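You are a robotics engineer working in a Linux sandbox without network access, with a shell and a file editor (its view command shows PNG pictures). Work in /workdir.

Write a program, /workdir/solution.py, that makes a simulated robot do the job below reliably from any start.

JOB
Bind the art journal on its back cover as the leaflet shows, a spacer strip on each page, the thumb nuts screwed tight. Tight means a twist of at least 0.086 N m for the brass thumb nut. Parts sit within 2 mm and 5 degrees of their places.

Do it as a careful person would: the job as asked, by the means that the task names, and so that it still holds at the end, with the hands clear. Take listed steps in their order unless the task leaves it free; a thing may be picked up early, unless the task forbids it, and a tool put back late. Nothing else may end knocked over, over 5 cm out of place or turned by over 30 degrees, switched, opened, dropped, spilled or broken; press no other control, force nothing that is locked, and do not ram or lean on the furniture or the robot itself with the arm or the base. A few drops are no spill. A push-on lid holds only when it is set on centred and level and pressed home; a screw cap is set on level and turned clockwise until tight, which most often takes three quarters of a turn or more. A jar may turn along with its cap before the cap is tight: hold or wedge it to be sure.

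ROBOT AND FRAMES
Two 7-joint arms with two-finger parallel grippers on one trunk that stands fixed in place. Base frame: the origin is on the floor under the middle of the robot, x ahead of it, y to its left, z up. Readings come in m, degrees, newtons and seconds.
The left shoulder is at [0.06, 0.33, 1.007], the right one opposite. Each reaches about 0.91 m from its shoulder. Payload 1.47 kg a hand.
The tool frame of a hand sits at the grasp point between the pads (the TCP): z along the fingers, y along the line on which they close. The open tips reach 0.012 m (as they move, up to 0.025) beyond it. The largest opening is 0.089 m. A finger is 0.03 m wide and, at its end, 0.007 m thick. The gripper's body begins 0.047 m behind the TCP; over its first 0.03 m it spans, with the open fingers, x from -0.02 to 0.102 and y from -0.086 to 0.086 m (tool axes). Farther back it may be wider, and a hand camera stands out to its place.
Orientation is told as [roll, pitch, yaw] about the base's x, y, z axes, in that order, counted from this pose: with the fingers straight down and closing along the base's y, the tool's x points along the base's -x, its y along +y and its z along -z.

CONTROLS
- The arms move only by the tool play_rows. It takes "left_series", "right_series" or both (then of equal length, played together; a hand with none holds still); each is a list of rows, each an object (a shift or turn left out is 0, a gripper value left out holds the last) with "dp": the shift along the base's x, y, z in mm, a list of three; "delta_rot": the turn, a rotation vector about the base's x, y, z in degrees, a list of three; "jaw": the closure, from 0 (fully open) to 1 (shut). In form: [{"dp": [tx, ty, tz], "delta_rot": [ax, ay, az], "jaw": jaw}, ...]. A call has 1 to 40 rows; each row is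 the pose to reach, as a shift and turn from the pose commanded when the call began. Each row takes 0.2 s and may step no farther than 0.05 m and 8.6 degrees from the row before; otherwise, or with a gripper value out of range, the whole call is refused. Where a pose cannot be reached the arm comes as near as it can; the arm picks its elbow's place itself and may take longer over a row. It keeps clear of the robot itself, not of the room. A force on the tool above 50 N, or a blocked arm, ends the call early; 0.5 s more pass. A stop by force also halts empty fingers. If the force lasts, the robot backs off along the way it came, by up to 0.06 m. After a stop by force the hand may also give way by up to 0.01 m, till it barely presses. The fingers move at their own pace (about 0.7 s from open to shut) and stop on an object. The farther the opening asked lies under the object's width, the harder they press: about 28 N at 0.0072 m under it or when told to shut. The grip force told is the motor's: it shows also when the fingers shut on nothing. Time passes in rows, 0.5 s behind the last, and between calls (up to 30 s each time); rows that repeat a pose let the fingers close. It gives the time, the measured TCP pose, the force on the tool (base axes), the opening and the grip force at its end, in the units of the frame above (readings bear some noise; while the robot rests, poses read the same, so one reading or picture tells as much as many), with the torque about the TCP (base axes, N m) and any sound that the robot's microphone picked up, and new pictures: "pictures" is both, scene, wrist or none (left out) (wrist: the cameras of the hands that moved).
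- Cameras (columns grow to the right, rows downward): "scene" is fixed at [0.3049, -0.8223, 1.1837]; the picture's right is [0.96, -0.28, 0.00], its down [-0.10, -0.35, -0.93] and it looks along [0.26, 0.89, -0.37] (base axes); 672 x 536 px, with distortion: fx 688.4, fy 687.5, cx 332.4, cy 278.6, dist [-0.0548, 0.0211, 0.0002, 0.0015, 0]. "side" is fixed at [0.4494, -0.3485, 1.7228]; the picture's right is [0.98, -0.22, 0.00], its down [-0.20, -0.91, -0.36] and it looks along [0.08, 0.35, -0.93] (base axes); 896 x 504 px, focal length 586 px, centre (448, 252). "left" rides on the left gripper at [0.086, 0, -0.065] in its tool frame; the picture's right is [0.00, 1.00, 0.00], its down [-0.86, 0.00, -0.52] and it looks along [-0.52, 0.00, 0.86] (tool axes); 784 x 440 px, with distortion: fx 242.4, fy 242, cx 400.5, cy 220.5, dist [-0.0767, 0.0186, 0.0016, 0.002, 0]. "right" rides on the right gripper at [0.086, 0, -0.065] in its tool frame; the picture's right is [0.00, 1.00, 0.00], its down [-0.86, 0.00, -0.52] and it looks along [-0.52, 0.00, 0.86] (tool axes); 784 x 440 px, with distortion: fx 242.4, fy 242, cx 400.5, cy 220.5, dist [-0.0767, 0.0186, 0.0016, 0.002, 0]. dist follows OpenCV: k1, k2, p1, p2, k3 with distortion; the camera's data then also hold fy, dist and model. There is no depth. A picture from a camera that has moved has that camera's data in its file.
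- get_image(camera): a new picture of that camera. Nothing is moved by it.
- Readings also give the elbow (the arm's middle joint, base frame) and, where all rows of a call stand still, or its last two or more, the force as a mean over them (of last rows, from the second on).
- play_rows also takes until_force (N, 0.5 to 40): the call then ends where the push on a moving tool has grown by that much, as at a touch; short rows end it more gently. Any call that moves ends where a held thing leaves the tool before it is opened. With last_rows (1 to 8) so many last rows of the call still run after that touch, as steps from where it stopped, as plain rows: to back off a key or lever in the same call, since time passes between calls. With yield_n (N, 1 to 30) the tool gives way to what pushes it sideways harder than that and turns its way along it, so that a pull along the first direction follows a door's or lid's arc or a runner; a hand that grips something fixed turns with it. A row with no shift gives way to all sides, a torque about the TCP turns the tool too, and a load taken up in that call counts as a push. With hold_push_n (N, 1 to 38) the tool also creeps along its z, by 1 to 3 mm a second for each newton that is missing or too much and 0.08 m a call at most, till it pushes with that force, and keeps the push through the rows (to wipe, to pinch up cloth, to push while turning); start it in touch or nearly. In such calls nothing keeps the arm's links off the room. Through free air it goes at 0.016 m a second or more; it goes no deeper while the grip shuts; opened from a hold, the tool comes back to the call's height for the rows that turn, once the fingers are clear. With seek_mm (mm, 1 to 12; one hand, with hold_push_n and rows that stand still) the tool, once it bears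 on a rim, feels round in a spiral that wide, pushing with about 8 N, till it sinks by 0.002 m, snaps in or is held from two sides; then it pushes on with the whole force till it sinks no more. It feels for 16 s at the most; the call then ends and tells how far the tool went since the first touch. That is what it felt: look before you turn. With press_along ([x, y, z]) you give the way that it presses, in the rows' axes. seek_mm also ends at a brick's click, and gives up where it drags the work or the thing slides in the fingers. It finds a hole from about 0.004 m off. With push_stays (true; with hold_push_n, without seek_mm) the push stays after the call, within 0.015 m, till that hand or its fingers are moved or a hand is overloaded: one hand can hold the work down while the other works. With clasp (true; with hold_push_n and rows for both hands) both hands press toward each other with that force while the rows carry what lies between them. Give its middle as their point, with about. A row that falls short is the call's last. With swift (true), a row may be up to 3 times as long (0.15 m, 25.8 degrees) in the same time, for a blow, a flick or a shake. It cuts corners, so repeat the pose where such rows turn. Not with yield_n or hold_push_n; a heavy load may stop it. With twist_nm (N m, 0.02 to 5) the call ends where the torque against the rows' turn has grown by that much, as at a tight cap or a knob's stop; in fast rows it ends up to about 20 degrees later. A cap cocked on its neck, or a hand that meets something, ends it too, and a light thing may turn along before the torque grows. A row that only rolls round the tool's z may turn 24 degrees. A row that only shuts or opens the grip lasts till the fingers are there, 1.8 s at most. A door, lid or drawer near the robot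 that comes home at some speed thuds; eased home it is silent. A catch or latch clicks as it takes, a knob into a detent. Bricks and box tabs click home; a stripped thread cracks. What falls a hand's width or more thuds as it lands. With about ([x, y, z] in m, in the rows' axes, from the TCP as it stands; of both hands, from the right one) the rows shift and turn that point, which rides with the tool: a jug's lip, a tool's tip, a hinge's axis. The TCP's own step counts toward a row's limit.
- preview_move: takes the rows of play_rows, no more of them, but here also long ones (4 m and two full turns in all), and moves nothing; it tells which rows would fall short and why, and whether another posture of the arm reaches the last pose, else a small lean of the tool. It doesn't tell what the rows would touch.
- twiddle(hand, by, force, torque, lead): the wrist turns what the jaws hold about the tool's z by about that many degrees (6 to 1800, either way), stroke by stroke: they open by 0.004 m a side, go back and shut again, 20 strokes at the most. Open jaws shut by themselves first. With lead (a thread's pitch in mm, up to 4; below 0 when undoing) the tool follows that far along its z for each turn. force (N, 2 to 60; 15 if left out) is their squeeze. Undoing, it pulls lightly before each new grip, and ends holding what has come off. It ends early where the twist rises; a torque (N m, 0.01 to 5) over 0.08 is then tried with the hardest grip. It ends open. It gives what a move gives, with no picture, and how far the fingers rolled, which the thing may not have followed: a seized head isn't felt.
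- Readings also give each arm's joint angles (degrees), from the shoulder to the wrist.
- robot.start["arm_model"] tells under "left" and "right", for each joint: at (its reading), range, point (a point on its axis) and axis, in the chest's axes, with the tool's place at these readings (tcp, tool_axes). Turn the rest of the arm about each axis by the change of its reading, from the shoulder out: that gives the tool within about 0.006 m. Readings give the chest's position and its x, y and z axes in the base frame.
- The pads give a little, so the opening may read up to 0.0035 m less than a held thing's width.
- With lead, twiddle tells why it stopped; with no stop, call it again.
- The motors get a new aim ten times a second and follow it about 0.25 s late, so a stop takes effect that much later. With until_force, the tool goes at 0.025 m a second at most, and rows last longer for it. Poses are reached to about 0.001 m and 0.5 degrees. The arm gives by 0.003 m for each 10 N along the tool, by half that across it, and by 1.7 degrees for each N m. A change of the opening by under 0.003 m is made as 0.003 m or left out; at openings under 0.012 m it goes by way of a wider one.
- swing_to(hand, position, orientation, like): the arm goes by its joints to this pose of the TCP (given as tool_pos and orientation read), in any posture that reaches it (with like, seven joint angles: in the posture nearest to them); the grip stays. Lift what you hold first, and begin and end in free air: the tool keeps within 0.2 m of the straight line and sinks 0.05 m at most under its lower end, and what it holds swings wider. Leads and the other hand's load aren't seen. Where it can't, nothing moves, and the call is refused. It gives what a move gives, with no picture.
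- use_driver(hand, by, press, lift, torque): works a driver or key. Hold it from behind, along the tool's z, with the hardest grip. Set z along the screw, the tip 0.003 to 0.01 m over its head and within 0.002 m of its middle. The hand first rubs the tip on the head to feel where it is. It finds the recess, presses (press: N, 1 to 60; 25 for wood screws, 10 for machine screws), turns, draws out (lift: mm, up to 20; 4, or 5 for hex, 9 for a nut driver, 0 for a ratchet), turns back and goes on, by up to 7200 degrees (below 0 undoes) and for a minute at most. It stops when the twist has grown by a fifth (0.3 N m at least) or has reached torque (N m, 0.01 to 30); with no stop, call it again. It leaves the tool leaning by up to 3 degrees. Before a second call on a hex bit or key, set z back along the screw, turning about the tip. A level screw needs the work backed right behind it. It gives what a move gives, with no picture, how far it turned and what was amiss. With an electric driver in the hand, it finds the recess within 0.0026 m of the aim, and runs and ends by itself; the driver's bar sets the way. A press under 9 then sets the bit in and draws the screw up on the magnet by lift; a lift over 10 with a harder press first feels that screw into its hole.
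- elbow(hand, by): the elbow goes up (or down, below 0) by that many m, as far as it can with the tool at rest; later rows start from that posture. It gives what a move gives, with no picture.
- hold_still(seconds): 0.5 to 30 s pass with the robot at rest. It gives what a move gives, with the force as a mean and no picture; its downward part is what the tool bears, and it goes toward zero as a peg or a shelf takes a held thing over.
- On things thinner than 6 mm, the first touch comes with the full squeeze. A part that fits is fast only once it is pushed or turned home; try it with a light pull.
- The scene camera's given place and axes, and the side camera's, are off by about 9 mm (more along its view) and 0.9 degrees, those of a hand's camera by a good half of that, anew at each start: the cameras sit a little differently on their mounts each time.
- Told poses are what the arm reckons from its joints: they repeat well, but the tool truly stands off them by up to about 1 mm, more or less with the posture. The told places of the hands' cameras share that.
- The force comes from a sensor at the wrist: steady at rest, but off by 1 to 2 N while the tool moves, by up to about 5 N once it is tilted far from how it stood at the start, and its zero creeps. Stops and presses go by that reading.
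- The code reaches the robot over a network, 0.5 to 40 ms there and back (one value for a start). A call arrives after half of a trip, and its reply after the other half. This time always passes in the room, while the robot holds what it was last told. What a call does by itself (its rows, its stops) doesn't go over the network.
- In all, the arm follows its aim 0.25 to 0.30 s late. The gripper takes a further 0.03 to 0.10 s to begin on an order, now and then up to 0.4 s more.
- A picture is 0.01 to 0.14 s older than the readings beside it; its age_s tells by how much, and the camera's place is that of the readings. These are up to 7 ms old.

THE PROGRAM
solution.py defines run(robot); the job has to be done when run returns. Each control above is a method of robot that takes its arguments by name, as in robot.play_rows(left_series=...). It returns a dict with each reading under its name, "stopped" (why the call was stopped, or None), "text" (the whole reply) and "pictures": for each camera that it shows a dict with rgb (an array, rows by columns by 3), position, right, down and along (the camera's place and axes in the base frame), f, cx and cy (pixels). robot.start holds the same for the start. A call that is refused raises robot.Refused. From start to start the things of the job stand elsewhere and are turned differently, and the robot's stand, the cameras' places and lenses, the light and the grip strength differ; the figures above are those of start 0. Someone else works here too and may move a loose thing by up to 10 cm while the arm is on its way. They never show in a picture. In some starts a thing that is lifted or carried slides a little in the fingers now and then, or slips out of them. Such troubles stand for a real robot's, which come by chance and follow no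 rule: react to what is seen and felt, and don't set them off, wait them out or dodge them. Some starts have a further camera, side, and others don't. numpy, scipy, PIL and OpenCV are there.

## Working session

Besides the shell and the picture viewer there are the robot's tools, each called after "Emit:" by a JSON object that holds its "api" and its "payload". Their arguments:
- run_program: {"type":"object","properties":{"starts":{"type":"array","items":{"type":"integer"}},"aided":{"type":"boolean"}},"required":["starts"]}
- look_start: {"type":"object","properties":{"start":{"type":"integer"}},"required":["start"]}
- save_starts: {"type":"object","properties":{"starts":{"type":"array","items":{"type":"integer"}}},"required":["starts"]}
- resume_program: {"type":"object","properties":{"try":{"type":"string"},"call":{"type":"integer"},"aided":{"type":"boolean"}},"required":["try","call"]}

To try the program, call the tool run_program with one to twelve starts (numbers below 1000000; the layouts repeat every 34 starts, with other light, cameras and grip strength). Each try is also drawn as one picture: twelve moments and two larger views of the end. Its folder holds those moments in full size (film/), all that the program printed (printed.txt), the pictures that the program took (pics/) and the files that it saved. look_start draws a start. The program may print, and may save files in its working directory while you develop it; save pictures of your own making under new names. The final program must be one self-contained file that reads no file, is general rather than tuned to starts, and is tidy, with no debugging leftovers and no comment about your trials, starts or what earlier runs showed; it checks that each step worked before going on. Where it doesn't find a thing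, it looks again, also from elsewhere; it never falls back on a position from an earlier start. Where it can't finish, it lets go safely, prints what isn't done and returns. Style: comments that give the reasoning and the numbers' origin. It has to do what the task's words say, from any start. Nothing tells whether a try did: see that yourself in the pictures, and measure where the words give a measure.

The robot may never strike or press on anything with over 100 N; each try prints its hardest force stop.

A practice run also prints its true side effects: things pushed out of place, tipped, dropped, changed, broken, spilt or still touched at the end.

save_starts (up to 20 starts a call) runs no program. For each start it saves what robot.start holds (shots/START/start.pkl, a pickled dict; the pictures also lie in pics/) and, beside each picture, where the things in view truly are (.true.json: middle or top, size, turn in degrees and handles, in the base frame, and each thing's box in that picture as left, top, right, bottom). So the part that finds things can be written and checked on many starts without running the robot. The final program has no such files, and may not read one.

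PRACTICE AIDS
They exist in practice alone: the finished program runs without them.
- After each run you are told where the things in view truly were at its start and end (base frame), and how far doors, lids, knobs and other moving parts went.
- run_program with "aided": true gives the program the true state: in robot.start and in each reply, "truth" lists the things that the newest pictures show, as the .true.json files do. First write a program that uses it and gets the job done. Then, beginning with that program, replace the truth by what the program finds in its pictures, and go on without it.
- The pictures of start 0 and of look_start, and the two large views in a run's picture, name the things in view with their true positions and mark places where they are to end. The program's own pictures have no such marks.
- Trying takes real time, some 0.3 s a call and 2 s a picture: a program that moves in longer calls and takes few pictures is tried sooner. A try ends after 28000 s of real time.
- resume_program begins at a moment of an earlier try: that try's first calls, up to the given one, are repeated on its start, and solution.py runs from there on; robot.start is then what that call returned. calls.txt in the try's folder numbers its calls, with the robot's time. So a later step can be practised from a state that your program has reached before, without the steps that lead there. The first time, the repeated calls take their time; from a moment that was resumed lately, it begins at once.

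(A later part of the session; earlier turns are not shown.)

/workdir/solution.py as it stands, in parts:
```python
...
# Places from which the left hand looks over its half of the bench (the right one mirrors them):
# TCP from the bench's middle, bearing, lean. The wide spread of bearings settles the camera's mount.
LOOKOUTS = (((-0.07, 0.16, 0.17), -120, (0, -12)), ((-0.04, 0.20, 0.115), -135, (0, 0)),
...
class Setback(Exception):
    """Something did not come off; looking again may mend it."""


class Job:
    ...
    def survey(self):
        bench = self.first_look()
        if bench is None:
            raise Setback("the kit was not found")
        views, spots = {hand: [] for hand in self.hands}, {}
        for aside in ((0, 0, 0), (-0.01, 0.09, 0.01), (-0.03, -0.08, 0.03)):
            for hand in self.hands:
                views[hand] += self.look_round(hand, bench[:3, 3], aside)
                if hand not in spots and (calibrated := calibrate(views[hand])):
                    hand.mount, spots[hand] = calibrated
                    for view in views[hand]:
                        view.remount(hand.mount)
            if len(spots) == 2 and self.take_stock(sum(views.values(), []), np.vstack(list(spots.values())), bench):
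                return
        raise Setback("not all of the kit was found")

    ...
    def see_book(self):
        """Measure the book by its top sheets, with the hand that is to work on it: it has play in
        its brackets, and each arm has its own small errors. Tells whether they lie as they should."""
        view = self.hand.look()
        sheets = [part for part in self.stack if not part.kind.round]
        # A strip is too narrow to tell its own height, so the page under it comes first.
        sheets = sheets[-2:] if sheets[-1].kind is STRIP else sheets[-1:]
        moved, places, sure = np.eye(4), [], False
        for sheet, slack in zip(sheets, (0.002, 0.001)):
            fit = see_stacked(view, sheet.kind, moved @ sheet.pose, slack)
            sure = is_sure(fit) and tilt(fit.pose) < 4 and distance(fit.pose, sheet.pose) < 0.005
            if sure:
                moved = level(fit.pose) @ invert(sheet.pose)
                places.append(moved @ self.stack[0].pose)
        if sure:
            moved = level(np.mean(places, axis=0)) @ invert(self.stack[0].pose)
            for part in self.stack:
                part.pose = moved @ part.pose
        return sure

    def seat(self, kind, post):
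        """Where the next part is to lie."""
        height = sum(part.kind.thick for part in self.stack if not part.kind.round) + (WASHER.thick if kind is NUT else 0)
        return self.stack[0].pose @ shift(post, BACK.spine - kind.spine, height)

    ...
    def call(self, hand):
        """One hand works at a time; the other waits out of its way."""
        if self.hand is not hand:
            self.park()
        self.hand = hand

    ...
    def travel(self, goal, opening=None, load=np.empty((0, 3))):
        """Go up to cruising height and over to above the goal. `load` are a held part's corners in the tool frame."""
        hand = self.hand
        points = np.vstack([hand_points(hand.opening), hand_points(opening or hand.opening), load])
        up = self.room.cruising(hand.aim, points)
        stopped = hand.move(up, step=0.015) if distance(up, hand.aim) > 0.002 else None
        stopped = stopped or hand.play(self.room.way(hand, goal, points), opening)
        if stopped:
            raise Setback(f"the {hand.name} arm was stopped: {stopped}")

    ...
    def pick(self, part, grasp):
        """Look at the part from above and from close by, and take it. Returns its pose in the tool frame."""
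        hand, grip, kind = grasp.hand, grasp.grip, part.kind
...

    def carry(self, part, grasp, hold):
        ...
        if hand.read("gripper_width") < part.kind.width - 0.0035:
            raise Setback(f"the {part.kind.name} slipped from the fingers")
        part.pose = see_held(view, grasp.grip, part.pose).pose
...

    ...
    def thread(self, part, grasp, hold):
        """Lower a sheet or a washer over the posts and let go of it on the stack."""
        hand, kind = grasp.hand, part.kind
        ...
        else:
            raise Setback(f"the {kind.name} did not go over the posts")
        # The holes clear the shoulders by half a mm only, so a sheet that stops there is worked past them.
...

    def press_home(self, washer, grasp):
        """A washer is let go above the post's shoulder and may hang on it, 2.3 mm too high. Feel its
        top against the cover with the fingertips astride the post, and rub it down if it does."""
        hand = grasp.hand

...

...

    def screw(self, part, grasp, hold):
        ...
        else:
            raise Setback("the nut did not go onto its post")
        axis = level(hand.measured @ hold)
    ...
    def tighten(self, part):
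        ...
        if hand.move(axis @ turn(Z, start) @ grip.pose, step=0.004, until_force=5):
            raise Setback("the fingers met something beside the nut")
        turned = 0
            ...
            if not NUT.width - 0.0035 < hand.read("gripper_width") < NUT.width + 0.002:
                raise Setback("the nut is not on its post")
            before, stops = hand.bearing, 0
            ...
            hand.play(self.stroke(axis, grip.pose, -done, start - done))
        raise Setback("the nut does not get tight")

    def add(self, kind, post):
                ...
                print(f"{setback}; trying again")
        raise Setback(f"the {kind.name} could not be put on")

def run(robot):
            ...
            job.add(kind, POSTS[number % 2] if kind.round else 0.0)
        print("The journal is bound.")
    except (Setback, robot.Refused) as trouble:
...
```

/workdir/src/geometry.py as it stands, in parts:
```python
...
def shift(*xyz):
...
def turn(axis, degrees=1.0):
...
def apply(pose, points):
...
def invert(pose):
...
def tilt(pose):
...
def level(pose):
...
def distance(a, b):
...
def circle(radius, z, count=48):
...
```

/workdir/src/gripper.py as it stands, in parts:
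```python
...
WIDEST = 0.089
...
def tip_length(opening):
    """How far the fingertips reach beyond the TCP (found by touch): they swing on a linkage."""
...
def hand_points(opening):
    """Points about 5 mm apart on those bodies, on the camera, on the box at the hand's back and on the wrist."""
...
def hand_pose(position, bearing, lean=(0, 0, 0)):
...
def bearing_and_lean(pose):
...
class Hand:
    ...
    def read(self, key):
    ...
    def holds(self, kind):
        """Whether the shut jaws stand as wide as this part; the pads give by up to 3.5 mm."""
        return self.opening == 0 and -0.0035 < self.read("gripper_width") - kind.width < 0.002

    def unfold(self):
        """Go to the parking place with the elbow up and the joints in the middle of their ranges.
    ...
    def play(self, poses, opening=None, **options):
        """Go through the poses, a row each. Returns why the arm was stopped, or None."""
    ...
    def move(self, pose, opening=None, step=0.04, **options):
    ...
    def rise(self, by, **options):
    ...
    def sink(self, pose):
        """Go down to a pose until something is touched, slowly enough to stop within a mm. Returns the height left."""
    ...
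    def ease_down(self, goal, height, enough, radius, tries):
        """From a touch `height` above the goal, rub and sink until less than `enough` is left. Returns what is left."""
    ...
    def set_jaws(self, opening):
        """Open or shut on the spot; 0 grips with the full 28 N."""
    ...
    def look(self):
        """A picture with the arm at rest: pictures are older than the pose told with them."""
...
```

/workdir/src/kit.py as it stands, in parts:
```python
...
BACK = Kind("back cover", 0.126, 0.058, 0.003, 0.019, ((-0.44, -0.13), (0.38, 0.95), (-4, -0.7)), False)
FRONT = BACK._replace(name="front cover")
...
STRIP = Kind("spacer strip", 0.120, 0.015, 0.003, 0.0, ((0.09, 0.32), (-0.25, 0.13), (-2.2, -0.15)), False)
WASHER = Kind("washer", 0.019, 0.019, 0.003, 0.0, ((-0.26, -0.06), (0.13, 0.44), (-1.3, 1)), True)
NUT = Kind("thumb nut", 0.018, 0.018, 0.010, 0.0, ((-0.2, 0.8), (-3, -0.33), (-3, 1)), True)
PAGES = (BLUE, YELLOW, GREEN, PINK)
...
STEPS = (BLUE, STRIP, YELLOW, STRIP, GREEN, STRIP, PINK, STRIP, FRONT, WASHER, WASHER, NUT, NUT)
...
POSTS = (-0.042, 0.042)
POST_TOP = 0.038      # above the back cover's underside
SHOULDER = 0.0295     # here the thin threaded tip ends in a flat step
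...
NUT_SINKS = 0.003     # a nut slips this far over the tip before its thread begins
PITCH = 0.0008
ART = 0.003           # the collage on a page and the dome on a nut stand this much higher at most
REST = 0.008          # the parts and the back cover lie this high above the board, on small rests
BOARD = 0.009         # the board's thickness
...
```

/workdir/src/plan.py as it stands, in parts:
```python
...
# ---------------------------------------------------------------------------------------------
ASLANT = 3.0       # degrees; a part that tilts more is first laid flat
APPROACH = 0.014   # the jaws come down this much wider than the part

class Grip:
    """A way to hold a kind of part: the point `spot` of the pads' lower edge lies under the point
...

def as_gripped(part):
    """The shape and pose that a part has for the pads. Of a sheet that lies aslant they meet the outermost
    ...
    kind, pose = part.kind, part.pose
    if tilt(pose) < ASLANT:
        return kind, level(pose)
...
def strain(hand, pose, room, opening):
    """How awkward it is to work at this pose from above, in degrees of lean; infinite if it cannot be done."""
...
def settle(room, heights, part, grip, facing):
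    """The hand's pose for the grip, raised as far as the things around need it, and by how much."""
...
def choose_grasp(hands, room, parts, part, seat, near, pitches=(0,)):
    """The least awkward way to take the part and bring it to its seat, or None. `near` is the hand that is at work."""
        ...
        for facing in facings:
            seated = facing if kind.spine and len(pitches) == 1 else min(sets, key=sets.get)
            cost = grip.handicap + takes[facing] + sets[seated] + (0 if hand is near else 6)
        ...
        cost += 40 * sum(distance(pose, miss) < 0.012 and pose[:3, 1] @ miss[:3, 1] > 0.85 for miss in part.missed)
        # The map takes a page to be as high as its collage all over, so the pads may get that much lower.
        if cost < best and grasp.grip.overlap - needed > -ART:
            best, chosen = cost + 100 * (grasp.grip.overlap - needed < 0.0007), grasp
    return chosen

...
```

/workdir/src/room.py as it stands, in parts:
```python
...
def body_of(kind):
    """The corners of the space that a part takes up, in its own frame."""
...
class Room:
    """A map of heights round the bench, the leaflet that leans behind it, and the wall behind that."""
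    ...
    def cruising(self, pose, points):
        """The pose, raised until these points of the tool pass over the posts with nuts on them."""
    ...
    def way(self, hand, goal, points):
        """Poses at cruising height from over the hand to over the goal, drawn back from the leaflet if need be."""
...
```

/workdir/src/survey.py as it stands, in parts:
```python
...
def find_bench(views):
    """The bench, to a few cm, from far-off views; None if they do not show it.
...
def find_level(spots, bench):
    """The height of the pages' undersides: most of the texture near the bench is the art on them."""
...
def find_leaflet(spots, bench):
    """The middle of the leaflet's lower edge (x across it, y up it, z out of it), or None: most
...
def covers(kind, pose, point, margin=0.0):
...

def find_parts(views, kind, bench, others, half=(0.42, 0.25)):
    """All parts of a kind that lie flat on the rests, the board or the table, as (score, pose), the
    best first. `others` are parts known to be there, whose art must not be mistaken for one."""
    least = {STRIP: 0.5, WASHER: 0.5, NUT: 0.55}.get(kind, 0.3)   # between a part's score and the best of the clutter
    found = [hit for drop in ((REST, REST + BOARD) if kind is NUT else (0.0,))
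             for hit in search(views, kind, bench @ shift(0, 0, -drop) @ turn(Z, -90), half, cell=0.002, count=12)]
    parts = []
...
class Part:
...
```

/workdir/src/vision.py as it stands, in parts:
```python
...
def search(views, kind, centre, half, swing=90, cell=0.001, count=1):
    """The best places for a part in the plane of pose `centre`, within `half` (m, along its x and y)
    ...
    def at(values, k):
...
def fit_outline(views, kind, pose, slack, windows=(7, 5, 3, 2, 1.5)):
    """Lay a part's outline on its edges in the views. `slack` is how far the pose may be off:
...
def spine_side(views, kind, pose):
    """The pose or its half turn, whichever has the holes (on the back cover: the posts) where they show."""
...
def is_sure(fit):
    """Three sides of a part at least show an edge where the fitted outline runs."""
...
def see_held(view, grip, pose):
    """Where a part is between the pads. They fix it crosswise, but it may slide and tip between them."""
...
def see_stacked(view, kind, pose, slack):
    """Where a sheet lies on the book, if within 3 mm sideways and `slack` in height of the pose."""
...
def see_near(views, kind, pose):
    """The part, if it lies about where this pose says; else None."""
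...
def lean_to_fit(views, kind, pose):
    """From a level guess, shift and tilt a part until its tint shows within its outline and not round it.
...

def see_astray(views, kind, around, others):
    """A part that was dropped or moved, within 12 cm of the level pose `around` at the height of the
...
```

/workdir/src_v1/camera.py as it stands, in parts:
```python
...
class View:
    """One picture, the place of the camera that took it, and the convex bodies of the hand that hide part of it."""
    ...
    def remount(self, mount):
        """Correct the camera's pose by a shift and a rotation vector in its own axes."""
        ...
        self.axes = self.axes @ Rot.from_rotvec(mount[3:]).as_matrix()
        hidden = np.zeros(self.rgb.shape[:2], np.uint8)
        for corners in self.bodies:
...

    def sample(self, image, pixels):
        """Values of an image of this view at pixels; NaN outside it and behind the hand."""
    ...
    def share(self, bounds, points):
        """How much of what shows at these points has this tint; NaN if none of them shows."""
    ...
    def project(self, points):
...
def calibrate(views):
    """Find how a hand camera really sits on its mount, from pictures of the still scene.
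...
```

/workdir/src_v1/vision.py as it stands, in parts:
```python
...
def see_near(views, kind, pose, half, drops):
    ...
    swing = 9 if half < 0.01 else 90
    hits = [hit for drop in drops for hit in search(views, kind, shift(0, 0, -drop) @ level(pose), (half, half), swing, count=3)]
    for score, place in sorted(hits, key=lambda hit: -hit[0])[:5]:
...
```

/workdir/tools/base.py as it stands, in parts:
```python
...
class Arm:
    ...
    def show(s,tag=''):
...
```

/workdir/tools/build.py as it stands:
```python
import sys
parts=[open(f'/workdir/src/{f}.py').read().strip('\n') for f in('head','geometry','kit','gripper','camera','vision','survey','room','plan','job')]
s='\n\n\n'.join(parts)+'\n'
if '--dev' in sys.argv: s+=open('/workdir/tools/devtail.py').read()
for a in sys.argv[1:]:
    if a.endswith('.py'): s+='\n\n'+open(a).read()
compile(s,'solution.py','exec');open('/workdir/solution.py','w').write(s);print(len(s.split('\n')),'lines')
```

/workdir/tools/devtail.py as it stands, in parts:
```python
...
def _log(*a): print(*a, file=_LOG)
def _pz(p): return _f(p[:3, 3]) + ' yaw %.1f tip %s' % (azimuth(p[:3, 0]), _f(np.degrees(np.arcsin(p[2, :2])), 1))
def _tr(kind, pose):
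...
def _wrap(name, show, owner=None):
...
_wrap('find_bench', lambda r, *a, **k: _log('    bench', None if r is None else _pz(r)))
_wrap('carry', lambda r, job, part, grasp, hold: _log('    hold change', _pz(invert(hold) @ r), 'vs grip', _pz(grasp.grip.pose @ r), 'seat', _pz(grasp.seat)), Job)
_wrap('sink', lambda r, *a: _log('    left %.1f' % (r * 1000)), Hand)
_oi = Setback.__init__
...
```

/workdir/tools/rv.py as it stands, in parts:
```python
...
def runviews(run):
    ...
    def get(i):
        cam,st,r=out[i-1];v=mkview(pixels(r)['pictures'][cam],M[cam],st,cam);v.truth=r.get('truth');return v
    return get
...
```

```bash
cd /workdir && cat > tools/ed.py <<'E'
def sub(f,a,b,n=1):
    s=open(f'/workdir/src/{f}.py').read();assert s.count(a)>=1,(f,a);open(f'/workdir/src/{f}.py','w').write(s.replace(a,b) if n==0 else s.replace(a,b,n))
def between(f,a,b,new):
    s=open(f'/workdir/src/{f}.py').read();i=s.index(a);j=s.index(b,i) if b else len(s);open(f'/workdir/src/{f}.py','w').write(s[:i]+new+s[j:])
E
cp /tmp/t2.py tools/plantest.py; python3 - <<'E'
exec(open('/workdir/tools/ed.py').read())
sub('plan',' and len(pitches) == 1','')
between('plan','        # The map takes a page','    return chosen','''        # The map takes a page to be as high as its collage all over, so the pads may still get hold where it says no.
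        overlap = grasp.grip.overlap - needed
        cost += 0 if overlap > 0.0007 else 100 if overlap > -ART else np.inf
        if cost < best:
            best, chosen = cost, grasp
''')
between('vision','def see_astray(',None,'''def see_astray(views, kind, around):
    """A part that was dropped or moved, within 12 cm of the level pose `around` at the height of the
    rests: it may lie on the table, on other parts or against the posts. None if it does not show."""
    hits = [hit for z in np.arange(-REST - BOARD, POST_TOP, BOARD)
            for hit in search(views, kind, around @ shift(0, 0, z), (0.12, 0.12), cell=0.002, count=2)]
    hits = [lean_to_fit(views, kind, pose) for _, pose in sorted(hits, key=lambda hit: -hit[0])[:5]]
    for score, pose in sorted(hits, key=lambda hit: -hit[0]):
        fit = fit_outline(views, kind, pose, (0.002, 0.002, 0.002, 4, 4, 2), (5, 3, 2, 1.5))
        if score > 0.25 and is_sure(fit):
            return fit.pose
    return None
''')
between('camera','        hidden = np.zeros(self.rgb','    def sample','''        self.hide([])

    def hide(self, bodies):
        """Take no notice of what shows where these convex bodies are."""
        self.bodies = [*self.bodies, *bodies]
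        hidden = np.zeros(self.rgb.shape[:2], np.uint8)
        for corners in self.bodies:
            cv2.fillConvexPoly(hidden, cv2.convexHull(self.project(corners).round().astype(np.int32)), 1)
        self.hidden = cv2.dilate(hidden, np.ones((3, 3), np.uint8))

''')
sub('survey','def find_parts(views, kind, bench, others, half=(0.42, 0.25)):','def find_parts(views, kind, bench, others, drops):')
sub('survey','''that lie flat on the rests, the board or the table, as (score, pose), the
    best first.''','''that lie flat, these `drops` under the height of the rests, as (score, pose),
    the best first.''')
sub('survey','for drop in ((REST, REST + BOARD) if kind is NUT else (0.0,))','for drop in drops')
sub('survey','turn(Z, -90), half, cell=0.002','turn(Z, -90), (0.42, 0.25), cell=0.002')
E
cat > src/job.py <<'E'
# ---------------------------------------------------------------------------------------------
# The job.
# ---------------------------------------------------------------------------------------------
# Places from which the left hand looks over its half of the bench (the right one mirrors them):
# TCP from the bench's middle, bearing, lean. The wide spread of bearings settles the camera's mount.
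LOOKOUTS = (((-0.07, 0.16, 0.17), -120, (0, -12)), ((-0.04, 0.20, 0.115), -135, (0, 0)),
            ((-0.06, 0.15, 0.115), -90, (0, 0)), ((-0.06, 0.23, 0.115), -60, (-18, 0)),
            ((-0.06, 0.20, 0.115), 0, (0, -18)), ((-0.06, 0.20, 0.115), 90, (0, 0)))
ASIDES = ((0, 0, 0), (-0.01, 0.09, 0.01), (-0.03, -0.08, 0.03))   # their shifts for a second and a third round
TIGHT = 0.18   # N m: twice what is asked, since the wrist's sensor wavers by some 0.03 while it turns


class Setback(Exception):
    """Something did not come off; looking again may mend it."""


class Job:
    def __init__(self, robot):
        self.robot = robot
        self.hands = [Hand(robot, "right"), Hand(robot, "left")]
        self.hand = None      # the hand that is over the bench
        self.hold = None      # the pose, in its tool frame, of what it holds
        self.room = None
        self.loose, self.stack = [], []

    # ----- Finding the things -----

    def first_look(self):
        pictures = self.robot.start["pictures"]
        views = [View(pictures[name]) for name in ("scene", "side") if name in pictures]
        views += [hand.view(pictures[hand.name]) for hand in self.hands]
        for hand in self.hands:
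            hand.unfold()
        for bearing in (-90, -20, None):
            bench = find_bench(views)
            if bench is not None or bearing is None:
                return bench
            for hand in self.hands:
                hand.move(hand_pose(hand.shoulder + (0.42, -0.12 * hand.side, 0.03), bearing * hand.side))
                views.append(hand.look())
                hand.move(hand.parking)

    def look_round(self, hand, middle, aside):
        self.call(hand)
        views = []
        for place, bearing, (roll, pitch) in LOOKOUTS:
            place = middle + np.multiply(np.add(place, aside), (1, hand.side, 1))
            hand.move(hand_pose(place, bearing * hand.side, (roll * hand.side, pitch, 0)), WIDEST)
            views.append(hand.look())
        return views

    def survey(self):
        bench = self.first_look()
        if bench is None:
            raise Setback("the kit was not found")
        views, spots = {hand: [] for hand in self.hands}, {}
        for aside in ASIDES:
            for hand in self.hands:
                views[hand] += self.look_round(hand, bench[:3, 3], aside)
                if hand not in spots and (calibrated := calibrate(views[hand])):
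                    hand.mount, spots[hand] = calibrated
                    for view in views[hand]:
                        view.remount(hand.mount)
            if len(spots) == 2 and self.take_stock(sum(views.values(), []), np.vstack(list(spots.values())), bench):
                return
        raise Setback("not all of the kit was found")

    def take_stock(self, views, spots, bench):
        plane = shift(*bench[:2, 3], find_level(spots, bench)) @ turn(Z, -90)
        score, pose = search(views, BACK, plane, (0.1, 0.1), swing=45, cell=0.002)[0]
        pose = level(fit_outline(views, BACK, pose, (0.003, 0.003, 0.0005, 0.1, 0.1, 2)).pose)
        back, bench = Part(BACK, spine_side(views, BACK, pose)), pose @ turn(Z, 90)
        leaflet = find_leaflet(spots, bench)
        self.stack, self.loose = [back], []
        for kind in dict.fromkeys(STEPS):
            drops = (REST, REST + BOARD) if kind is NUT else (0.0,)
            found = find_parts(views, kind, bench, self.stack + self.loose, drops)[:STEPS.count(kind)]
            self.loose += [Part(kind, spine_side(views, kind, self.refined(views, kind, pose))) for _, pose in found]
        if score < 0.3 or leaflet is None or len(self.loose) < len(STEPS):
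            return False
        self.room = Room(views, bench, leaflet)
        return True

    @staticmethod
    def refined(views, kind, pose):
        showing = [view for view in views if view.share(kind.tint, apply(pose, circle(kind.width / 3, kind.thick))) > 0.2]
        near = sorted(showing or views, key=lambda view: np.linalg.norm(view.origin - pose[:3, 3]))[:4]
        fit = fit_outline(near, kind, pose, (0.004, 0.004, 0.004, 0.1, 0.1, 2))
        return level(fit.pose) if is_sure(fit) else pose

    def others(self, part):
        return [other for other in self.stack + self.loose if other is not part]

    def look_about(self, point):
        """Views of a place from three sides, from as nearly above it as an arm can get."""
        across = apply(invert(self.room.bench), point)[1]
        self.call(self.hand if self.hand and across * self.hand.side > -0.06 else self.hands[int(across > 0)])
        hand, views = self.hand, []
        easy = apply(self.room.bench, np.array([-0.12, 0.15 * hand.side, 0.09]))
        for bearing in (-90, 0, 90) if hand.bearing < 0 else (90, 0, -90):
            poses = [hand_pose(place, bearing) for place in np.linspace((*point[:2], easy[2]), easy, 30)]
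            self.travel(next((pose for pose in poses if np.isfinite(strain(hand, pose, self.room, WIDEST))), poses[-1]), WIDEST)
            views.append(hand.look())
        return views

    def find(self, part):
        """Look for a lost part where it was last known to be, and then all over the bench."""
        kind, bench = part.kind, self.room.bench
        twins = [other for other in self.others(part) if other.kind is kind and (kind.round or other in self.loose)]
        for aside in (None, *ASIDES):
            places = [part.pose]
            if aside is not None:
                views = sum((self.look_round(hand, bench[:3, 3], aside) for hand in self.hands), [])
                places = [pose for _, pose in find_parts(views, kind, bench, twins, (0.0, REST, REST + BOARD))[:2]]
            for place in places:
                views = self.look_about(place[:3, 3])
                for view in views:
                    view.hide([apply(twin.pose, body_of(kind)) for twin in twins])
                pose = see_astray(views, kind, shift(*place[:2, 3], self.room.level))
                if pose is not None:
                    part.pose, part.lost = spine_side(views, kind, pose), False
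                    return
        raise Setback(f"the {kind.name} cannot be found")

    def locate(self, part, views):
        """Measure a loose part in close views, before it is taken."""
        pose = see_near(views, part.kind, part.pose)
        if pose is None:
            part.lost = True
            raise Setback(f"the {part.kind.name} is not where it was")
        before, part.pose = part.pose, spine_side(views, part.kind, pose)
        if distance(before, part.pose) > 0.008 or before[:3, 0] @ part.pose[:3, 0] < 0:
            raise Setback(f"the {part.kind.name} lies otherwise than it did")

    def move_book(self, moved):
        for part in self.stack:
            part.pose = moved @ part.pose

    def see_book(self):
        """Measure the book by its top sheets, with the hand that is to work on it: it has play in
        its brackets, and each arm has its own small errors. Tells whether they lie as they should."""
        view = self.hand.look()
        sheets = [part for part in self.stack if not part.kind.round]
        # A strip is too narrow to tell its own height, so the page under it comes first.
        sheets = sheets[-2:] if sheets[-1].kind is STRIP else sheets[-1:]
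        moved, places, sure = np.eye(4), [], False
        for sheet, slack in zip(sheets, (0.002, 0.001)):
            fit = see_stacked(view, sheet.kind, moved @ sheet.pose, slack)
            sure = is_sure(fit) and is_seated(sheet.kind, fit.pose, sheet.pose)
            if sure:
                moved = level(fit.pose) @ invert(sheet.pose)
                places.append(moved @ self.stack[0].pose)
        if sure:
            self.move_book(level(np.mean(places, axis=0)) @ invert(self.stack[0].pose))
        return sure

    def find_book(self):
        """Measure the book from three sides, where one view does not do."""
        sheet = [part for part in self.stack if part.kind.spine][-1]
        seen = Part(sheet.kind, sheet.pose)
        self.find(seen)
        if tilt(seen.pose) > ASLANT:
            raise Setback("the book does not lie flat")
        pose = level(seen.pose)   # its holes are covered now, so its half turn is told by how it lay
        self.move_book(pose @ turn(Z, 180 * (pose[:3, 0] @ sheet.pose[:3, 0] < 0)) @ invert(sheet.pose))

    def seat(self, kind, post):
        """Where the next part is to lie."""
        height = sum(part.kind.thick for part in self.stack if not part.kind.round) + (WASHER.thick if kind is NUT else 0)
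        return self.stack[0].pose @ shift(post, BACK.spine - kind.spine, height)

    def free_places(self, part):
        """Where a part can be laid down, the nearest to the robot first: on empty rests or, if it is round, between them."""
        kinds = (STRIP,) if part.kind is STRIP else (*PAGES, FRONT)
        homes = [other.home for other in self.stack + self.loose if other.kind in kinds]
        free = [home for home in homes if not any(covers(kinds[-1], home, other.pose[:3, 3], 0.012) for other in self.others(part))]
        return [home @ shift(0, 0, -REST * part.kind.round) @ turn(Z, half)
                for home in sorted(free, key=lambda home: home[0, 3]) for half in (0, 180)]

    # ----- Moving about -----

    def call(self, hand):
        """One hand works at a time; the other waits out of its way."""
        if self.hand is not hand:
            self.park()
        self.hand = hand

    def park(self):
        if self.hand:
            if self.room:
                self.travel(self.hand.parking, WIDEST)
            self.hand.move(self.hand.parking, WIDEST)
            self.hand = None

    def travel(self, goal, opening=None, load=None):
        """Go up to cruising height and over to above the goal. `load` is the kind of part that is held."""
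        hand = self.hand
        points = np.vstack([hand_points(hand.opening), hand_points(opening or hand.opening)]
                           + ([apply(self.hold, body_of(load))] if load else []))
        up = self.room.cruising(hand.aim, points)
        stopped = hand.move(up, step=0.015) if distance(up, hand.aim) > 0.002 else None
        stopped = stopped or hand.play(self.room.way(hand, goal, points), opening)
        if stopped:
            raise Setback(f"the {hand.name} arm was stopped: {stopped}")

    # ----- Taking and laying down -----

    def pick(self, part, grasp):
        """Look at the part from above and from close by, and take it."""
        hand, grip, width = grasp.hand, grasp.grip, grasp.grip.kind.width
        heights = self.room.heights(self.stack + self.loose, part, 0.002)
        self.travel(settle(self.room, heights, part, grip, grasp.facing)[0], grip.opening)
        views = [hand.look()]
        self.locate(part, views)
        pose, _ = settle(self.room, heights, part, grip, grasp.facing)
        above = np.ptp(apply(part.pose, body_of(part.kind))[:, 2]) + 0.014
        hand.move(shift(0, 0, above) @ pose, step=0.02)
        self.locate(part, views + [hand.look()])
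        pose, raised = settle(self.room, heights, part, grip, grasp.facing)
        overlap = grip.overlap - raised
        shallow = overlap < 0.0035
        part.missed.append(pose)
        if hand.move(shift(0, 0, 0.005 * shallow) @ pose, step=0.003, until_force=5):
            raise Setback(f"the fingers met something beside the {part.kind.name}")
        if shallow:
            # On a bare top the pads get hold only with their very tips, so the top is felt for, close
            # by the part and to 3 mm under it. If there is none, they grip level with its underside.
            hand.set_jaws(width + 0.005)
            felt = hand.sink(shift(0, 0, overlap - part.kind.thick - 0.003) @ pose) > 0.001
            hand.rise(tip_length(width) - tip_length(width + 0.005) + 0.0002 if felt else 0.003)
        hand.set_jaws(0.0)
        if not hand.holds(grip.kind):
            hand.set_jaws(grip.opening)
            part.lost = True
            raise Setback(f"the {part.kind.name} was not gripped")
        part.missed.pop()
        # The pads draw the part onto their middle line; along them it stays where it was seen.
        along, _, up = (invert(hand.measured @ invert(grip.pose)) @ as_gripped(part)[1])[:3, 3]
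        self.hold = invert(grip.pose) @ shift(along, 0, up)

    def carry(self, part, goal):
        """Bring the held part to above the hand's goal."""
        try:
            self.travel(goal, load=part.kind)
        finally:
            part.pose, part.lost = self.hand.measured @ self.hold, True

    def lay_down(self, part):
        """Lay the held part on the free place that is easiest to get at."""
        hand, opening = self.hand, part.kind.width + APPROACH
        places = [place @ turn(Z, by) for place in self.free_places(part) for by in range(0, 180, 15 if part.kind.round else 180)]
        place = min(places, key=lambda place: strain(hand, place @ invert(self.hold), self.room, opening) + 200 * place[0, 3])
        pose = place @ invert(self.hold)
        self.carry(part, pose)
        hand.move(shift(0, 0, 0.015) @ pose, step=0.015)
        hand.sink(shift(0, 0, -REST) @ pose)
        part.pose, part.lost = place, hand.read("gripper_width") < part.kind.width / 2
        self.let_go(opening)

    def let_go(self, opening):
        self.hold = None
        self.hand.set_jaws(opening)

    def relay(self, part):
        """Move a part that lies aslant, or too far off for a true grip, to where it can be taken well.
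        The hand need not hold it true for that, so it may also pitch: this adds 4 mm of reach a degree."""
        for place in self.free_places(part):
            grasp = choose_grasp(self.hands, self.room, self.stack + self.loose, part, place, self.hand, (0, -4, 4, -7, 7))
            if grasp:
                self.call(grasp.hand)
                self.pick(part, grasp)
                return self.lay_down(part)
        part.lost = True
        raise Setback(f"the {part.kind.name} cannot be reached")

    # ----- The steps -----

    def bring(self, part, post):
        """Take a part and set it on its post or posts."""
        def plan():
            return tilt(part.pose) < ASLANT and choose_grasp(self.hands, self.room, self.stack + self.loose, part, seat, self.hand)

        seat = self.seat(part.kind, post)
        grasp = plan()
        if not grasp:
            self.relay(part)
            grasp = not part.lost and plan()
        if not grasp:
            raise Setback(f"the {part.kind.name} cannot be brought to the book")
        self.call(grasp.hand)
        if not covers(BACK, self.stack[0].pose, part.pose[:3, 3], part.kind.length / 2 * (not part.kind.round)) or part.pose is part.home:
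            self.travel(grasp.seat @ turn(Z, grasp.facing) @ grasp.grip.pose, WIDEST)
            if not self.see_book():
                self.find_book()
                self.call(grasp.hand)
            grasp = grasp._replace(seat=self.seat(part.kind, post) @ invert(seat) @ grasp.seat)
        self.pick(part, grasp)
        (self.set_on if part.kind is NUT else self.thread)(part, grasp)

    def offer(self, part, grasp):
        """Hold the part over the posts and see how it lies in the fingers. Returns the hand's pose with it seated."""
        hand, seat = self.hand, grasp.seat @ turn(Z, grasp.facing)
        self.carry(part, seat @ invert(self.hold))
        view = hand.look()
        if not hand.holds(part.kind):
            raise Setback(f"the {part.kind.name} slipped from the fingers")
        self.hold = invert(hand.measured) @ see_held(view, grasp.grip, hand.measured @ self.hold).pose
        return seat @ invert(self.hold)

    def thread(self, part, grasp):
        """Lower a sheet or a washer over the posts and let go of it on the stack."""
        hand, kind = self.hand, part.kind
        tips, shoulders = self.stack[0].pose[2, 3] - grasp.seat[2, 3] + np.array([POST_TOP, SHOULDER])
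        for _ in range(3):
            seated = self.offer(part, grasp)
            # The fingertips reach below the part and land first; it slides the rest of the way by its own weight.
            landed = grasp.seat[2, 3] - apply(seated, hand_points(kind.width))[:, 2].min()
            past_tips = (tips + max(shoulders, landed)) / 2
            past_shoulders = past_tips if kind.round else max(shoulders - 0.002, landed * (kind is STRIP) + 0.0015)
            hand.move(shift(0, 0, tips + 0.003) @ seated, step=0.01)
            # A hole has 1.4 mm of play on a post's tip and 0.5 mm at its shoulder; the aim is good to about 1 mm.
            height = hand.ease_down(seated, hand.sink(seated), past_tips, 0.0024, 2)
            if height < past_tips:
                height = hand.ease_down(seated, height, past_shoulders, 0.0014, 4)
            if not hand.holds(kind):
                raise Setback(f"the {kind.name} slipped from the fingers")
            if height < past_shoulders:
                part.pose, part.lost = grasp.seat, False
                return self.let_go(kind.width + 0.012)
        raise Setback(f"the {kind.name} did not go over the posts")

    def press_home(self, washer):
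        """A washer is let go above the post's shoulder and may hang on it, 2.3 mm too high. Feel its
        top against the cover with the fingertips astride the post, and rub it down if it does."""
        hand = self.hand
        grip, facing = choose_stance(hand, self.room, washer.pose)
        astride = washer.pose @ turn(Z, facing) @ Grip(NUT, grip.roll, -0.013 * np.sign(grip.roll) + 0.0003 * grip.roll).pose
        beside = shift(0, 0, -0.008) @ astride
        self.travel(astride, WASHER.width + 0.012)
        hand.move(shift(0, 0, 0.004) @ astride, step=0.01)
        cover = hand.sink(beside) - tip_length(hand.opening)
        hand.rise(0.009)
        hand.set_jaws(0.012)
        cover += tip_length(hand.opening)
        height = hand.ease_down(beside, hand.sink(beside), cover + WASHER.thick + 0.001, 0.0014, 5) - cover
        if not WASHER.thick / 2 < height < WASHER.thick + 0.001:
            washer.lost = True
            raise Setback("the washer does not lie on the cover")

    def set_on(self, nut, grasp):
        """Set a nut on its post and start it on its thread."""
        hand = self.hand
        tips = self.stack[0].pose[2, 3] + POST_TOP - grasp.seat[2, 3]
        for _ in range(3):
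            seated = self.offer(nut, grasp)
            sunk = shift(0, 0, tips - NUT_SINKS - 0.003) @ seated
            # The hole is out of sight, so it is felt: the nut sinks lower there than with its rim on the tip.
            on_rim = shift(0.0055 * seated[:3, 1]) @ sunk
            hand.move(shift(0, 0, NUT_SINKS + 0.006) @ on_rim, step=0.01)
            rim = hand.sink(on_rim)
            hand.rise(0.003)
            hand.move(shift(0, 0, rim + 0.003) @ sunk)
            height = hand.ease_down(sunk, hand.sink(sunk), rim - NUT_SINKS / 2, 0.0024, 3)
            if not hand.holds(NUT):
                raise Setback("the nut slipped from the fingers")
            if height < rim - NUT_SINKS / 2:
                axis = level(hand.measured @ self.hold)
                hand.play(stroke(axis, invert(axis) @ hand.aim, 60))
                nut.pose, nut.lost = shift(*axis[:2, 3], grasp.seat[2, 3]), False
                return self.let_go(NUT.width + 0.010)
        raise Setback("the nut did not go onto its post")

    def tighten(self, nut):
        """Turn a nut down in strokes. It is tight when the twist stops a stroke, and then a slow turn twice over."""
        hand = self.hand
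        grip, start, sweep = choose_stroke(hand, self.room, nut.pose)
        axis = shift(0, 0, 0.002) @ nut.pose   # halfway down its thread
        first = axis @ turn(Z, start) @ grip.pose
        self.travel(first, NUT.width + 0.010)
        nut.lost = True
        if hand.move(first, step=0.004, until_force=5):
            raise Setback("the fingers met something beside the nut")
        for _ in range(0, 9 * 360, sweep):   # the thread has six turns
            hand.set_jaws(0.0)
            if not hand.holds(NUT):
                raise Setback("the nut is not on its post")
            stops = int(bool(hand.play(stroke(axis, invert(axis) @ first, sweep), twist_nm=TIGHT)))
            while 0 < stops < 3 and bearing_and_lean(first)[0] - hand.bearing < sweep + 10:
                stopped = hand.play(stroke(axis, invert(axis) @ hand.aim, 16, step=2, press=0), twist_nm=TIGHT)
                stops = stops + 1 if stopped else 0
            hand.set_jaws(NUT.width + 0.010)
            if stops == 3:
                nut.lost = False
                return
            hand.play(stroke(axis, invert(axis) @ first, (bearing_and_lean(first)[0] - hand.bearing) % 360, press=0)[-2::-1] + [first])
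        raise Setback("the nut does not get tight")

    def add(self, kind, post):
        """Put a part of this kind on the stack: the one that is nearest to the hand at work."""
        part = min((part for part in self.loose if part.kind is kind),
                   key=lambda part: np.linalg.norm(part.pose[:3, 3] - (self.hand or self.hands[0]).shoulder))
        for _ in range(6):
            try:
                self.place(part, post)
                self.loose.remove(part)
                self.stack.append(part)
                return
            except (Setback, self.robot.Refused) as setback:
                print(f"Setback: {setback}")
                self.empty_hand(part)
        raise Setback(f"the {kind.name} could not be put on")

    def place(self, part, post):
        kind = part.kind
        if part.lost:
            self.find(part)
        if is_seated(kind, part.pose, self.seat(kind, post)):
            part.pose = shift(*part.pose[:2, 3], self.seat(kind, post)[2, 3]) if kind.round else self.seat(kind, post)
        else:
            self.bring(part, post)
            if not kind.round:
                self.travel(self.hand.aim, WIDEST)
                self.stack.append(part)
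                part.lost = not self.see_book()
                self.stack.pop()
        if part.lost:
            raise Setback(f"the {kind.name} does not show flat on the book")
        if kind.round:
            (self.tighten if kind is NUT else self.press_home)(part)

    def empty_hand(self, part):
        """After a setback: lay down what is still held, and open the jaws."""
        hand = self.hand
        if self.hold is not None and hand.read("gripper_width") > part.kind.width / 2:
            try:
                self.lay_down(part)
            except Setback as setback:
                print(f"Setback: {setback}")
        if hand and hand.opening == 0:
            self.let_go(part.kind.width + 0.010)


def run(robot):
    job, done = Job(robot), 0
    try:
        job.survey()
        for kind in STEPS:
            job.add(kind, POSTS[done % 2] if kind.round else 0.0)
            done += 1
        print("The journal is bound.")
    except (Setback, robot.Refused) as trouble:
        print(f"Not done, since {trouble}. Still to be put on: {', '.join(kind.name for kind in STEPS[done:])}.")
    job.park()
E
python3 - <<'E'
exec(open('/workdir/tools/ed.py').read())
between('plan','def choose_stroke',None,'''def is_seated(kind, pose, seat):
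    """Whether a part seen at this pose is on its post or posts: the book has 2 mm of play, and a sheet
    that hangs on the shoulders is 5 mm too high at least. Washers and nuts get their height later."""
    off = invert(seat) @ pose
    if kind.round:
        return np.linalg.norm(off[:2, 3]) < 0.004 and abs(off[2, 3]) < 0.007 and tilt(off) < 20
    return np.linalg.norm(off[:2, 3]) < 0.0045 and abs(off[2, 3]) < 0.003 and tilt(off) < 4 and abs(off[0, 1]) < 0.06


def choose_stance(hand, room, pose):
    """The grip and facing that bring the fingertips down round a post most easily."""
    def cost(stance):
        there = pose @ turn(Z, stance[1]) @ stance[0].pose
        return stance[0].handicap + strain(hand, there, room, NUT.width + 0.012) + 0.05 * abs(bearing_and_lean(there)[0] - hand.bearing)

    return min(product([Grip(NUT, roll) for roll in range(-24, 25, 4)], range(-180, 180, 15)), key=cost)


def choose_stroke(hand, room, nut):
    """The grip, the facing and the sweep (degrees) of the longest stroke that can turn a nut on its post."""
    facings = np.arange(-180, 181, 10)
    best = (-np.inf,)
    for roll in range(-24, 25, 4):
        grip = Grip(NUT, roll)
        free = [np.isfinite(strain(hand, nut @ turn(Z, facing) @ grip.pose, room, NUT.width + 0.010)) for facing in facings]
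        sweep = 0
        for facing, here, before in zip(facings[1:], free[1:], free):
            sweep = sweep + 10 if here and before else 0
            best = max(best, (min(sweep, 200) - 3 * abs(roll), grip, facing, min(sweep, 200)), key=lambda option: option[0])
    return best[1:]


def stroke(axis, grip, degrees, step=8, press=0.0006):
    """The poses of a hand that turns a nut clockwise. It follows the thread, and `press` m more: 2 N to make it bite."""
    return [axis @ shift(0, 0, -press - PITCH * by / 360) @ turn(Z, -by) @ grip
            for by in np.linspace(0, degrees, int(np.ceil(degrees / step)) + 1)[1:]]
''')
E
python3 tools/plantest.py 11 23 31 19
```

```text
11 blu:l r24|spa:l r40|yel:r r36|spa:l r40|gre:NONE|spa:l r40|pin:l r24|spa:l r40|fro:NONE|was:l r20|was:l r24|thu:r r16 b87>59 h23 UP1.8|thu:l r12 b-33>0 h12 UP2.0 5
23 blu:r r8|spa:r r20|yel:r r4|spa:r r20|gre:NONE|spa:r r20|pin:r r36 o-20|spa:r r20|fro:NONE|was:r r4|was:r r8|thu:r r4 b93>59 h5|thu:r r8 b45>45 h8 UP1.2 5
31 blu:r r0|spa:r r0|yel:r r0|spa:r r0|gre:l r8 o-10|spa:r r0|pin:r r0|spa:r r0|fro:r r0 o-20|was:r r0|was:r r0|thu:l r36 b-38>-29 h47 UP3.2|thu:r r0 b96>120 h0 6
19 blu:r r4|spa:r r0|yel:r r0|spa:r r0|gre:l r16 o-10|spa:r r0|pin:l r20|spa:r r0|fro:r r0 o-20|was:r r0|was:r r4|thu:r r20 b51>105 h33 UP1.1|thu:r r16 b59>89 h27 UP1.0 5
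```

```bash
cd /workdir && python3 - <<'E'
exec(open('/workdir/tools/ed.py').read())
sub('job','part.pose[:3, 3], part.kind.length / 2 * (not part.kind.round)) or part.pose is part.home:','part.pose[:3, 3], 0.01):   # else it hides the book')
between('job','        for _ in range(0, 9 * 360, sweep):','        raise Setback("the nut does not get tight")','''
        def turned():
            return max(bearing_and_lean(first)[0] - hand.bearing, 0.0)

        stops = 0
        for _ in range(0, 9 * 360, sweep):   # the thread has six turns
            hand.set_jaws(0.0)
            if not hand.holds(NUT):
                raise Setback("the nut is not on its post")
            while stops < 3 and turned() < sweep - 16:
                grip = invert(axis) @ hand.aim
                poses = stroke(axis, grip, 16, step=2, press=0) if stops else stroke(axis, grip, sweep - turned())
                stops = stops + 1 if hand.play(poses, twist_nm=TIGHT) else 0
            hand.set_jaws(NUT.width + 0.010)
            if stops == 3:
                nut.lost = False
                return
            hand.play(stroke(axis, invert(axis) @ first, turned(), press=0)[-2::-1] + [first])
''')
sub('job','''        cover = hand.sink(beside) - tip_length(hand.opening)
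        hand.rise(0.009)
        hand.set_jaws(0.012)
        cover += tip_length(hand.opening)
''','''        cover = hand.sink(beside)
        hand.rise(0.009)
        hand.set_jaws(0.010)
''')
sub('job','hand.aim, 60))','hand.aim, 60, press=0.001))')
sub('job','return tilt(part.pose) < ASLANT and choose_grasp','return not is_aslant(part) and choose_grasp')
between('job','    def find_book','    def seat(','''    def find_book(self):
        """Measure the book from three sides, where one view does not do. Failing that too, it is
        taken to lie where it last did: the posts are felt for in any case."""
        sheet = [part for part in self.stack if part.kind.spine][-1]
        pose = see_astray(self.look_about(sheet.pose[:3, 3]), sheet.kind, shift(*sheet.pose[:2, 3], self.room.level))
        if pose is not None and tilt(pose) < 3 and abs(pose[2, 3] - sheet.pose[2, 3]) < 0.003:
            self.move_book(level(pose) @ turn(Z, 180 * (pose[:3, 0] @ sheet.pose[:3, 0] < 0)) @ invert(sheet.pose))

''')
sub('plan','ASLANT = 3.0       # degrees; a part that tilts more is first laid flat\n','')
sub('plan','''def as_gripped(''','''def is_aslant(part):
    """Whether a part tilts too much to go over the posts as it is."""
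    return tilt(part.pose) > (12 if part.kind.round else 3)


def as_gripped(''')
sub('plan','if tilt(pose) < ASLANT:','if not is_aslant(part):')
sub('vision','''    hits = [lean_to_fit(views, kind, pose) for _, pose in sorted(hits, key=lambda hit: -hit[0])[:5]]
''','''    hits = [hit if kind is NUT else lean_to_fit(views, kind, hit[1]) for hit in sorted(hits, key=lambda hit: -hit[0])[:5]]
''')
sub('vision','(0.002, 0.002, 0.002, 4, 4, 2)','(0.003, 0.003, 0.003, 4, 4, 2)')
sub('job','''    job.park()
''','''    try:
        job.park()
    except (Setback, robot.Refused) as trouble:
        print(f"The hand is not back in its place, since {trouble}.")
''')
s=open('/workdir/tools/devtail.py').read()
i=s.index("_wrap('carry'");j=s.index("_wrap('sink'")
s=s[:i]+'''_wrap('offer', lambda r, job, part, grasp: _log('    held vs grip', _pz(grasp.grip.pose @ job.hold), 'seat', _pz(grasp.seat)), Job)
_wrap('see_book', lambda r, job: _log('    book', r, _pz(job.stack[0].pose), _tr(BACK, job.stack[0].pose)), Job)
_wrap('see_astray', lambda r, v, kind, *a: _log('    ASTRAY', kind.name, None if r is None else _pz(r) + _tr(kind, r)))
_wrap('lean_to_fit', lambda r, *a: _log('      lean %.2f' % r[0], _pz(r[1])))
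_wrap('rub', lambda r, h, t, rad: _log('    RUB %.1f' % (rad * 1000)), Hand)
_wrap('add', lambda r, job, kind, post: _log('DONE', kind.name, len(job.stack) - 1), Job)
_wrap('lay_down', lambda r, job, part: _log('    LAID', _pz(part.pose), part.lost), Job)
'''+s[j:]
open('/workdir/tools/devtail.py','w').write(s)
E
cat > tools/x3.py <<'E'
# after the job: measure the last nut's torque curve, then over-tighten
_run1=_run
_JOB=[]
_wrap('survey',lambda r,job:_JOB.append(job),Job)
def _run(robot):
    _run1(robot)
    job=_JOB[0]
    if len(job.stack)<14 or int(robot.start['pictures']['scene']['f']*10)%3: return
    _log('X3');nut=job.stack[-1];hand=job.hands[0 if job.room.bench[1,3]<0 else 1];job.call(hand)
    grip,start,sweep=choose_stroke(hand,job.room,nut.pose);axis=shift(0,0,.002)@nut.pose;first=axis@turn(Z,start)@grip.pose
    job.travel(first,.028);hand.move(first,step=.004,until_force=5);hand.set_jaws(0)
    g=invert(axis)@first
    for a in (1,2,3,4,6,8,12,16,24,32,40):
        hand.play([axis@turn(Z,-a)@g]*2);_log('X3',a,'%.1f'%(bearing_and_lean(first)[0]-bearing_and_lean(hand.measured)[0]),hand.read('wrist_torque'))
    hand.play([axis@turn(Z,-a)@g for a in range(44,sweep,6)]);_log('X3 end',hand.read('wrist_torque'),hand.reading['text'][-200:])
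    hand.set_jaws(.028);job.park()
E
python3 tools/build.py --dev tools/x3.py && python3 -m pyflakes solution.py 2>/dev/null | head; cat /tmp/mock.py | head -40
```

```text
1518 lines
exec(open('/workdir/tools/lib.py').read());_REPLAY=True
exec(open('/workdir/tools/devtail.py').read())
info,P=load(0);M=mounts();_,V=views(0)
class Mock:
    class Refused(Exception): pass
    def __init__(s):
        s.start=pickle.load(open('/workdir/shots/0/start.pkl','rb'));s.r={k:v for k,v in s.start.items() if k!='pictures'};s.T={n:toolpose(s.r,n) for n in('left','right')};s.w=0
    def play_rows(s,**kw):
        n='left' if 'left_series' in kw else 'right';T0=s.T[n];prev=T0
        assert 1<=len(kw[n+'_series'])<=40
        for row in kw[n+'_series']:
            T=turn(row['delta_rot'])@T0;T[:3,3]=T0[:3,3]+np.array(row['dp'])/1000
            assert distance(T,prev)<.05 and np.linalg.norm(turn_between(prev,T))<8.6,(distance(T,prev),turn_between(prev,T))
            prev=T
            if 'jaw' in row: s.r[n+'_gripper_width']=max((1-row['jaw'])*.089,s.w if row['jaw']==1 else 0)
        s.T[n]=T;s.r[n+'_tool_pos']=T[:3,3];s.r[n+'_orientation']=Rot.from_matrix((T@TOLD_ZERO)[:3,:3]).as_euler('xyz',degrees=True);s.r['text']=''
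        s.r['stopped']='twist' if 'twist_nm' in kw and np.random.rand()<.7 else None
        return dict(s.r)
    def hold_still(s,**kw): return dict(s.r)
    def get_image(s,camera): return {'pictures':{camera:s.start['pictures'][camera]}}
m=Mock()
Job.look_round_real=Job.look_round
def lr(self,hand,*a):
    Job.look_round_real(self,hand,*a);return [mkview(p,None) for p in P if p['cam']==hand.name]
Job.look_round=lr
def loc(self,part,views): m.w=part.kind.width
Job.locate=loc;Job.see_book=lambda s:None
see_held=lambda v,g,p:Fit(p,0,0,0,0)
Job.check_seated=lambda s,p:s.travel(s.hand.aim,WIDEST)
run(m)
```

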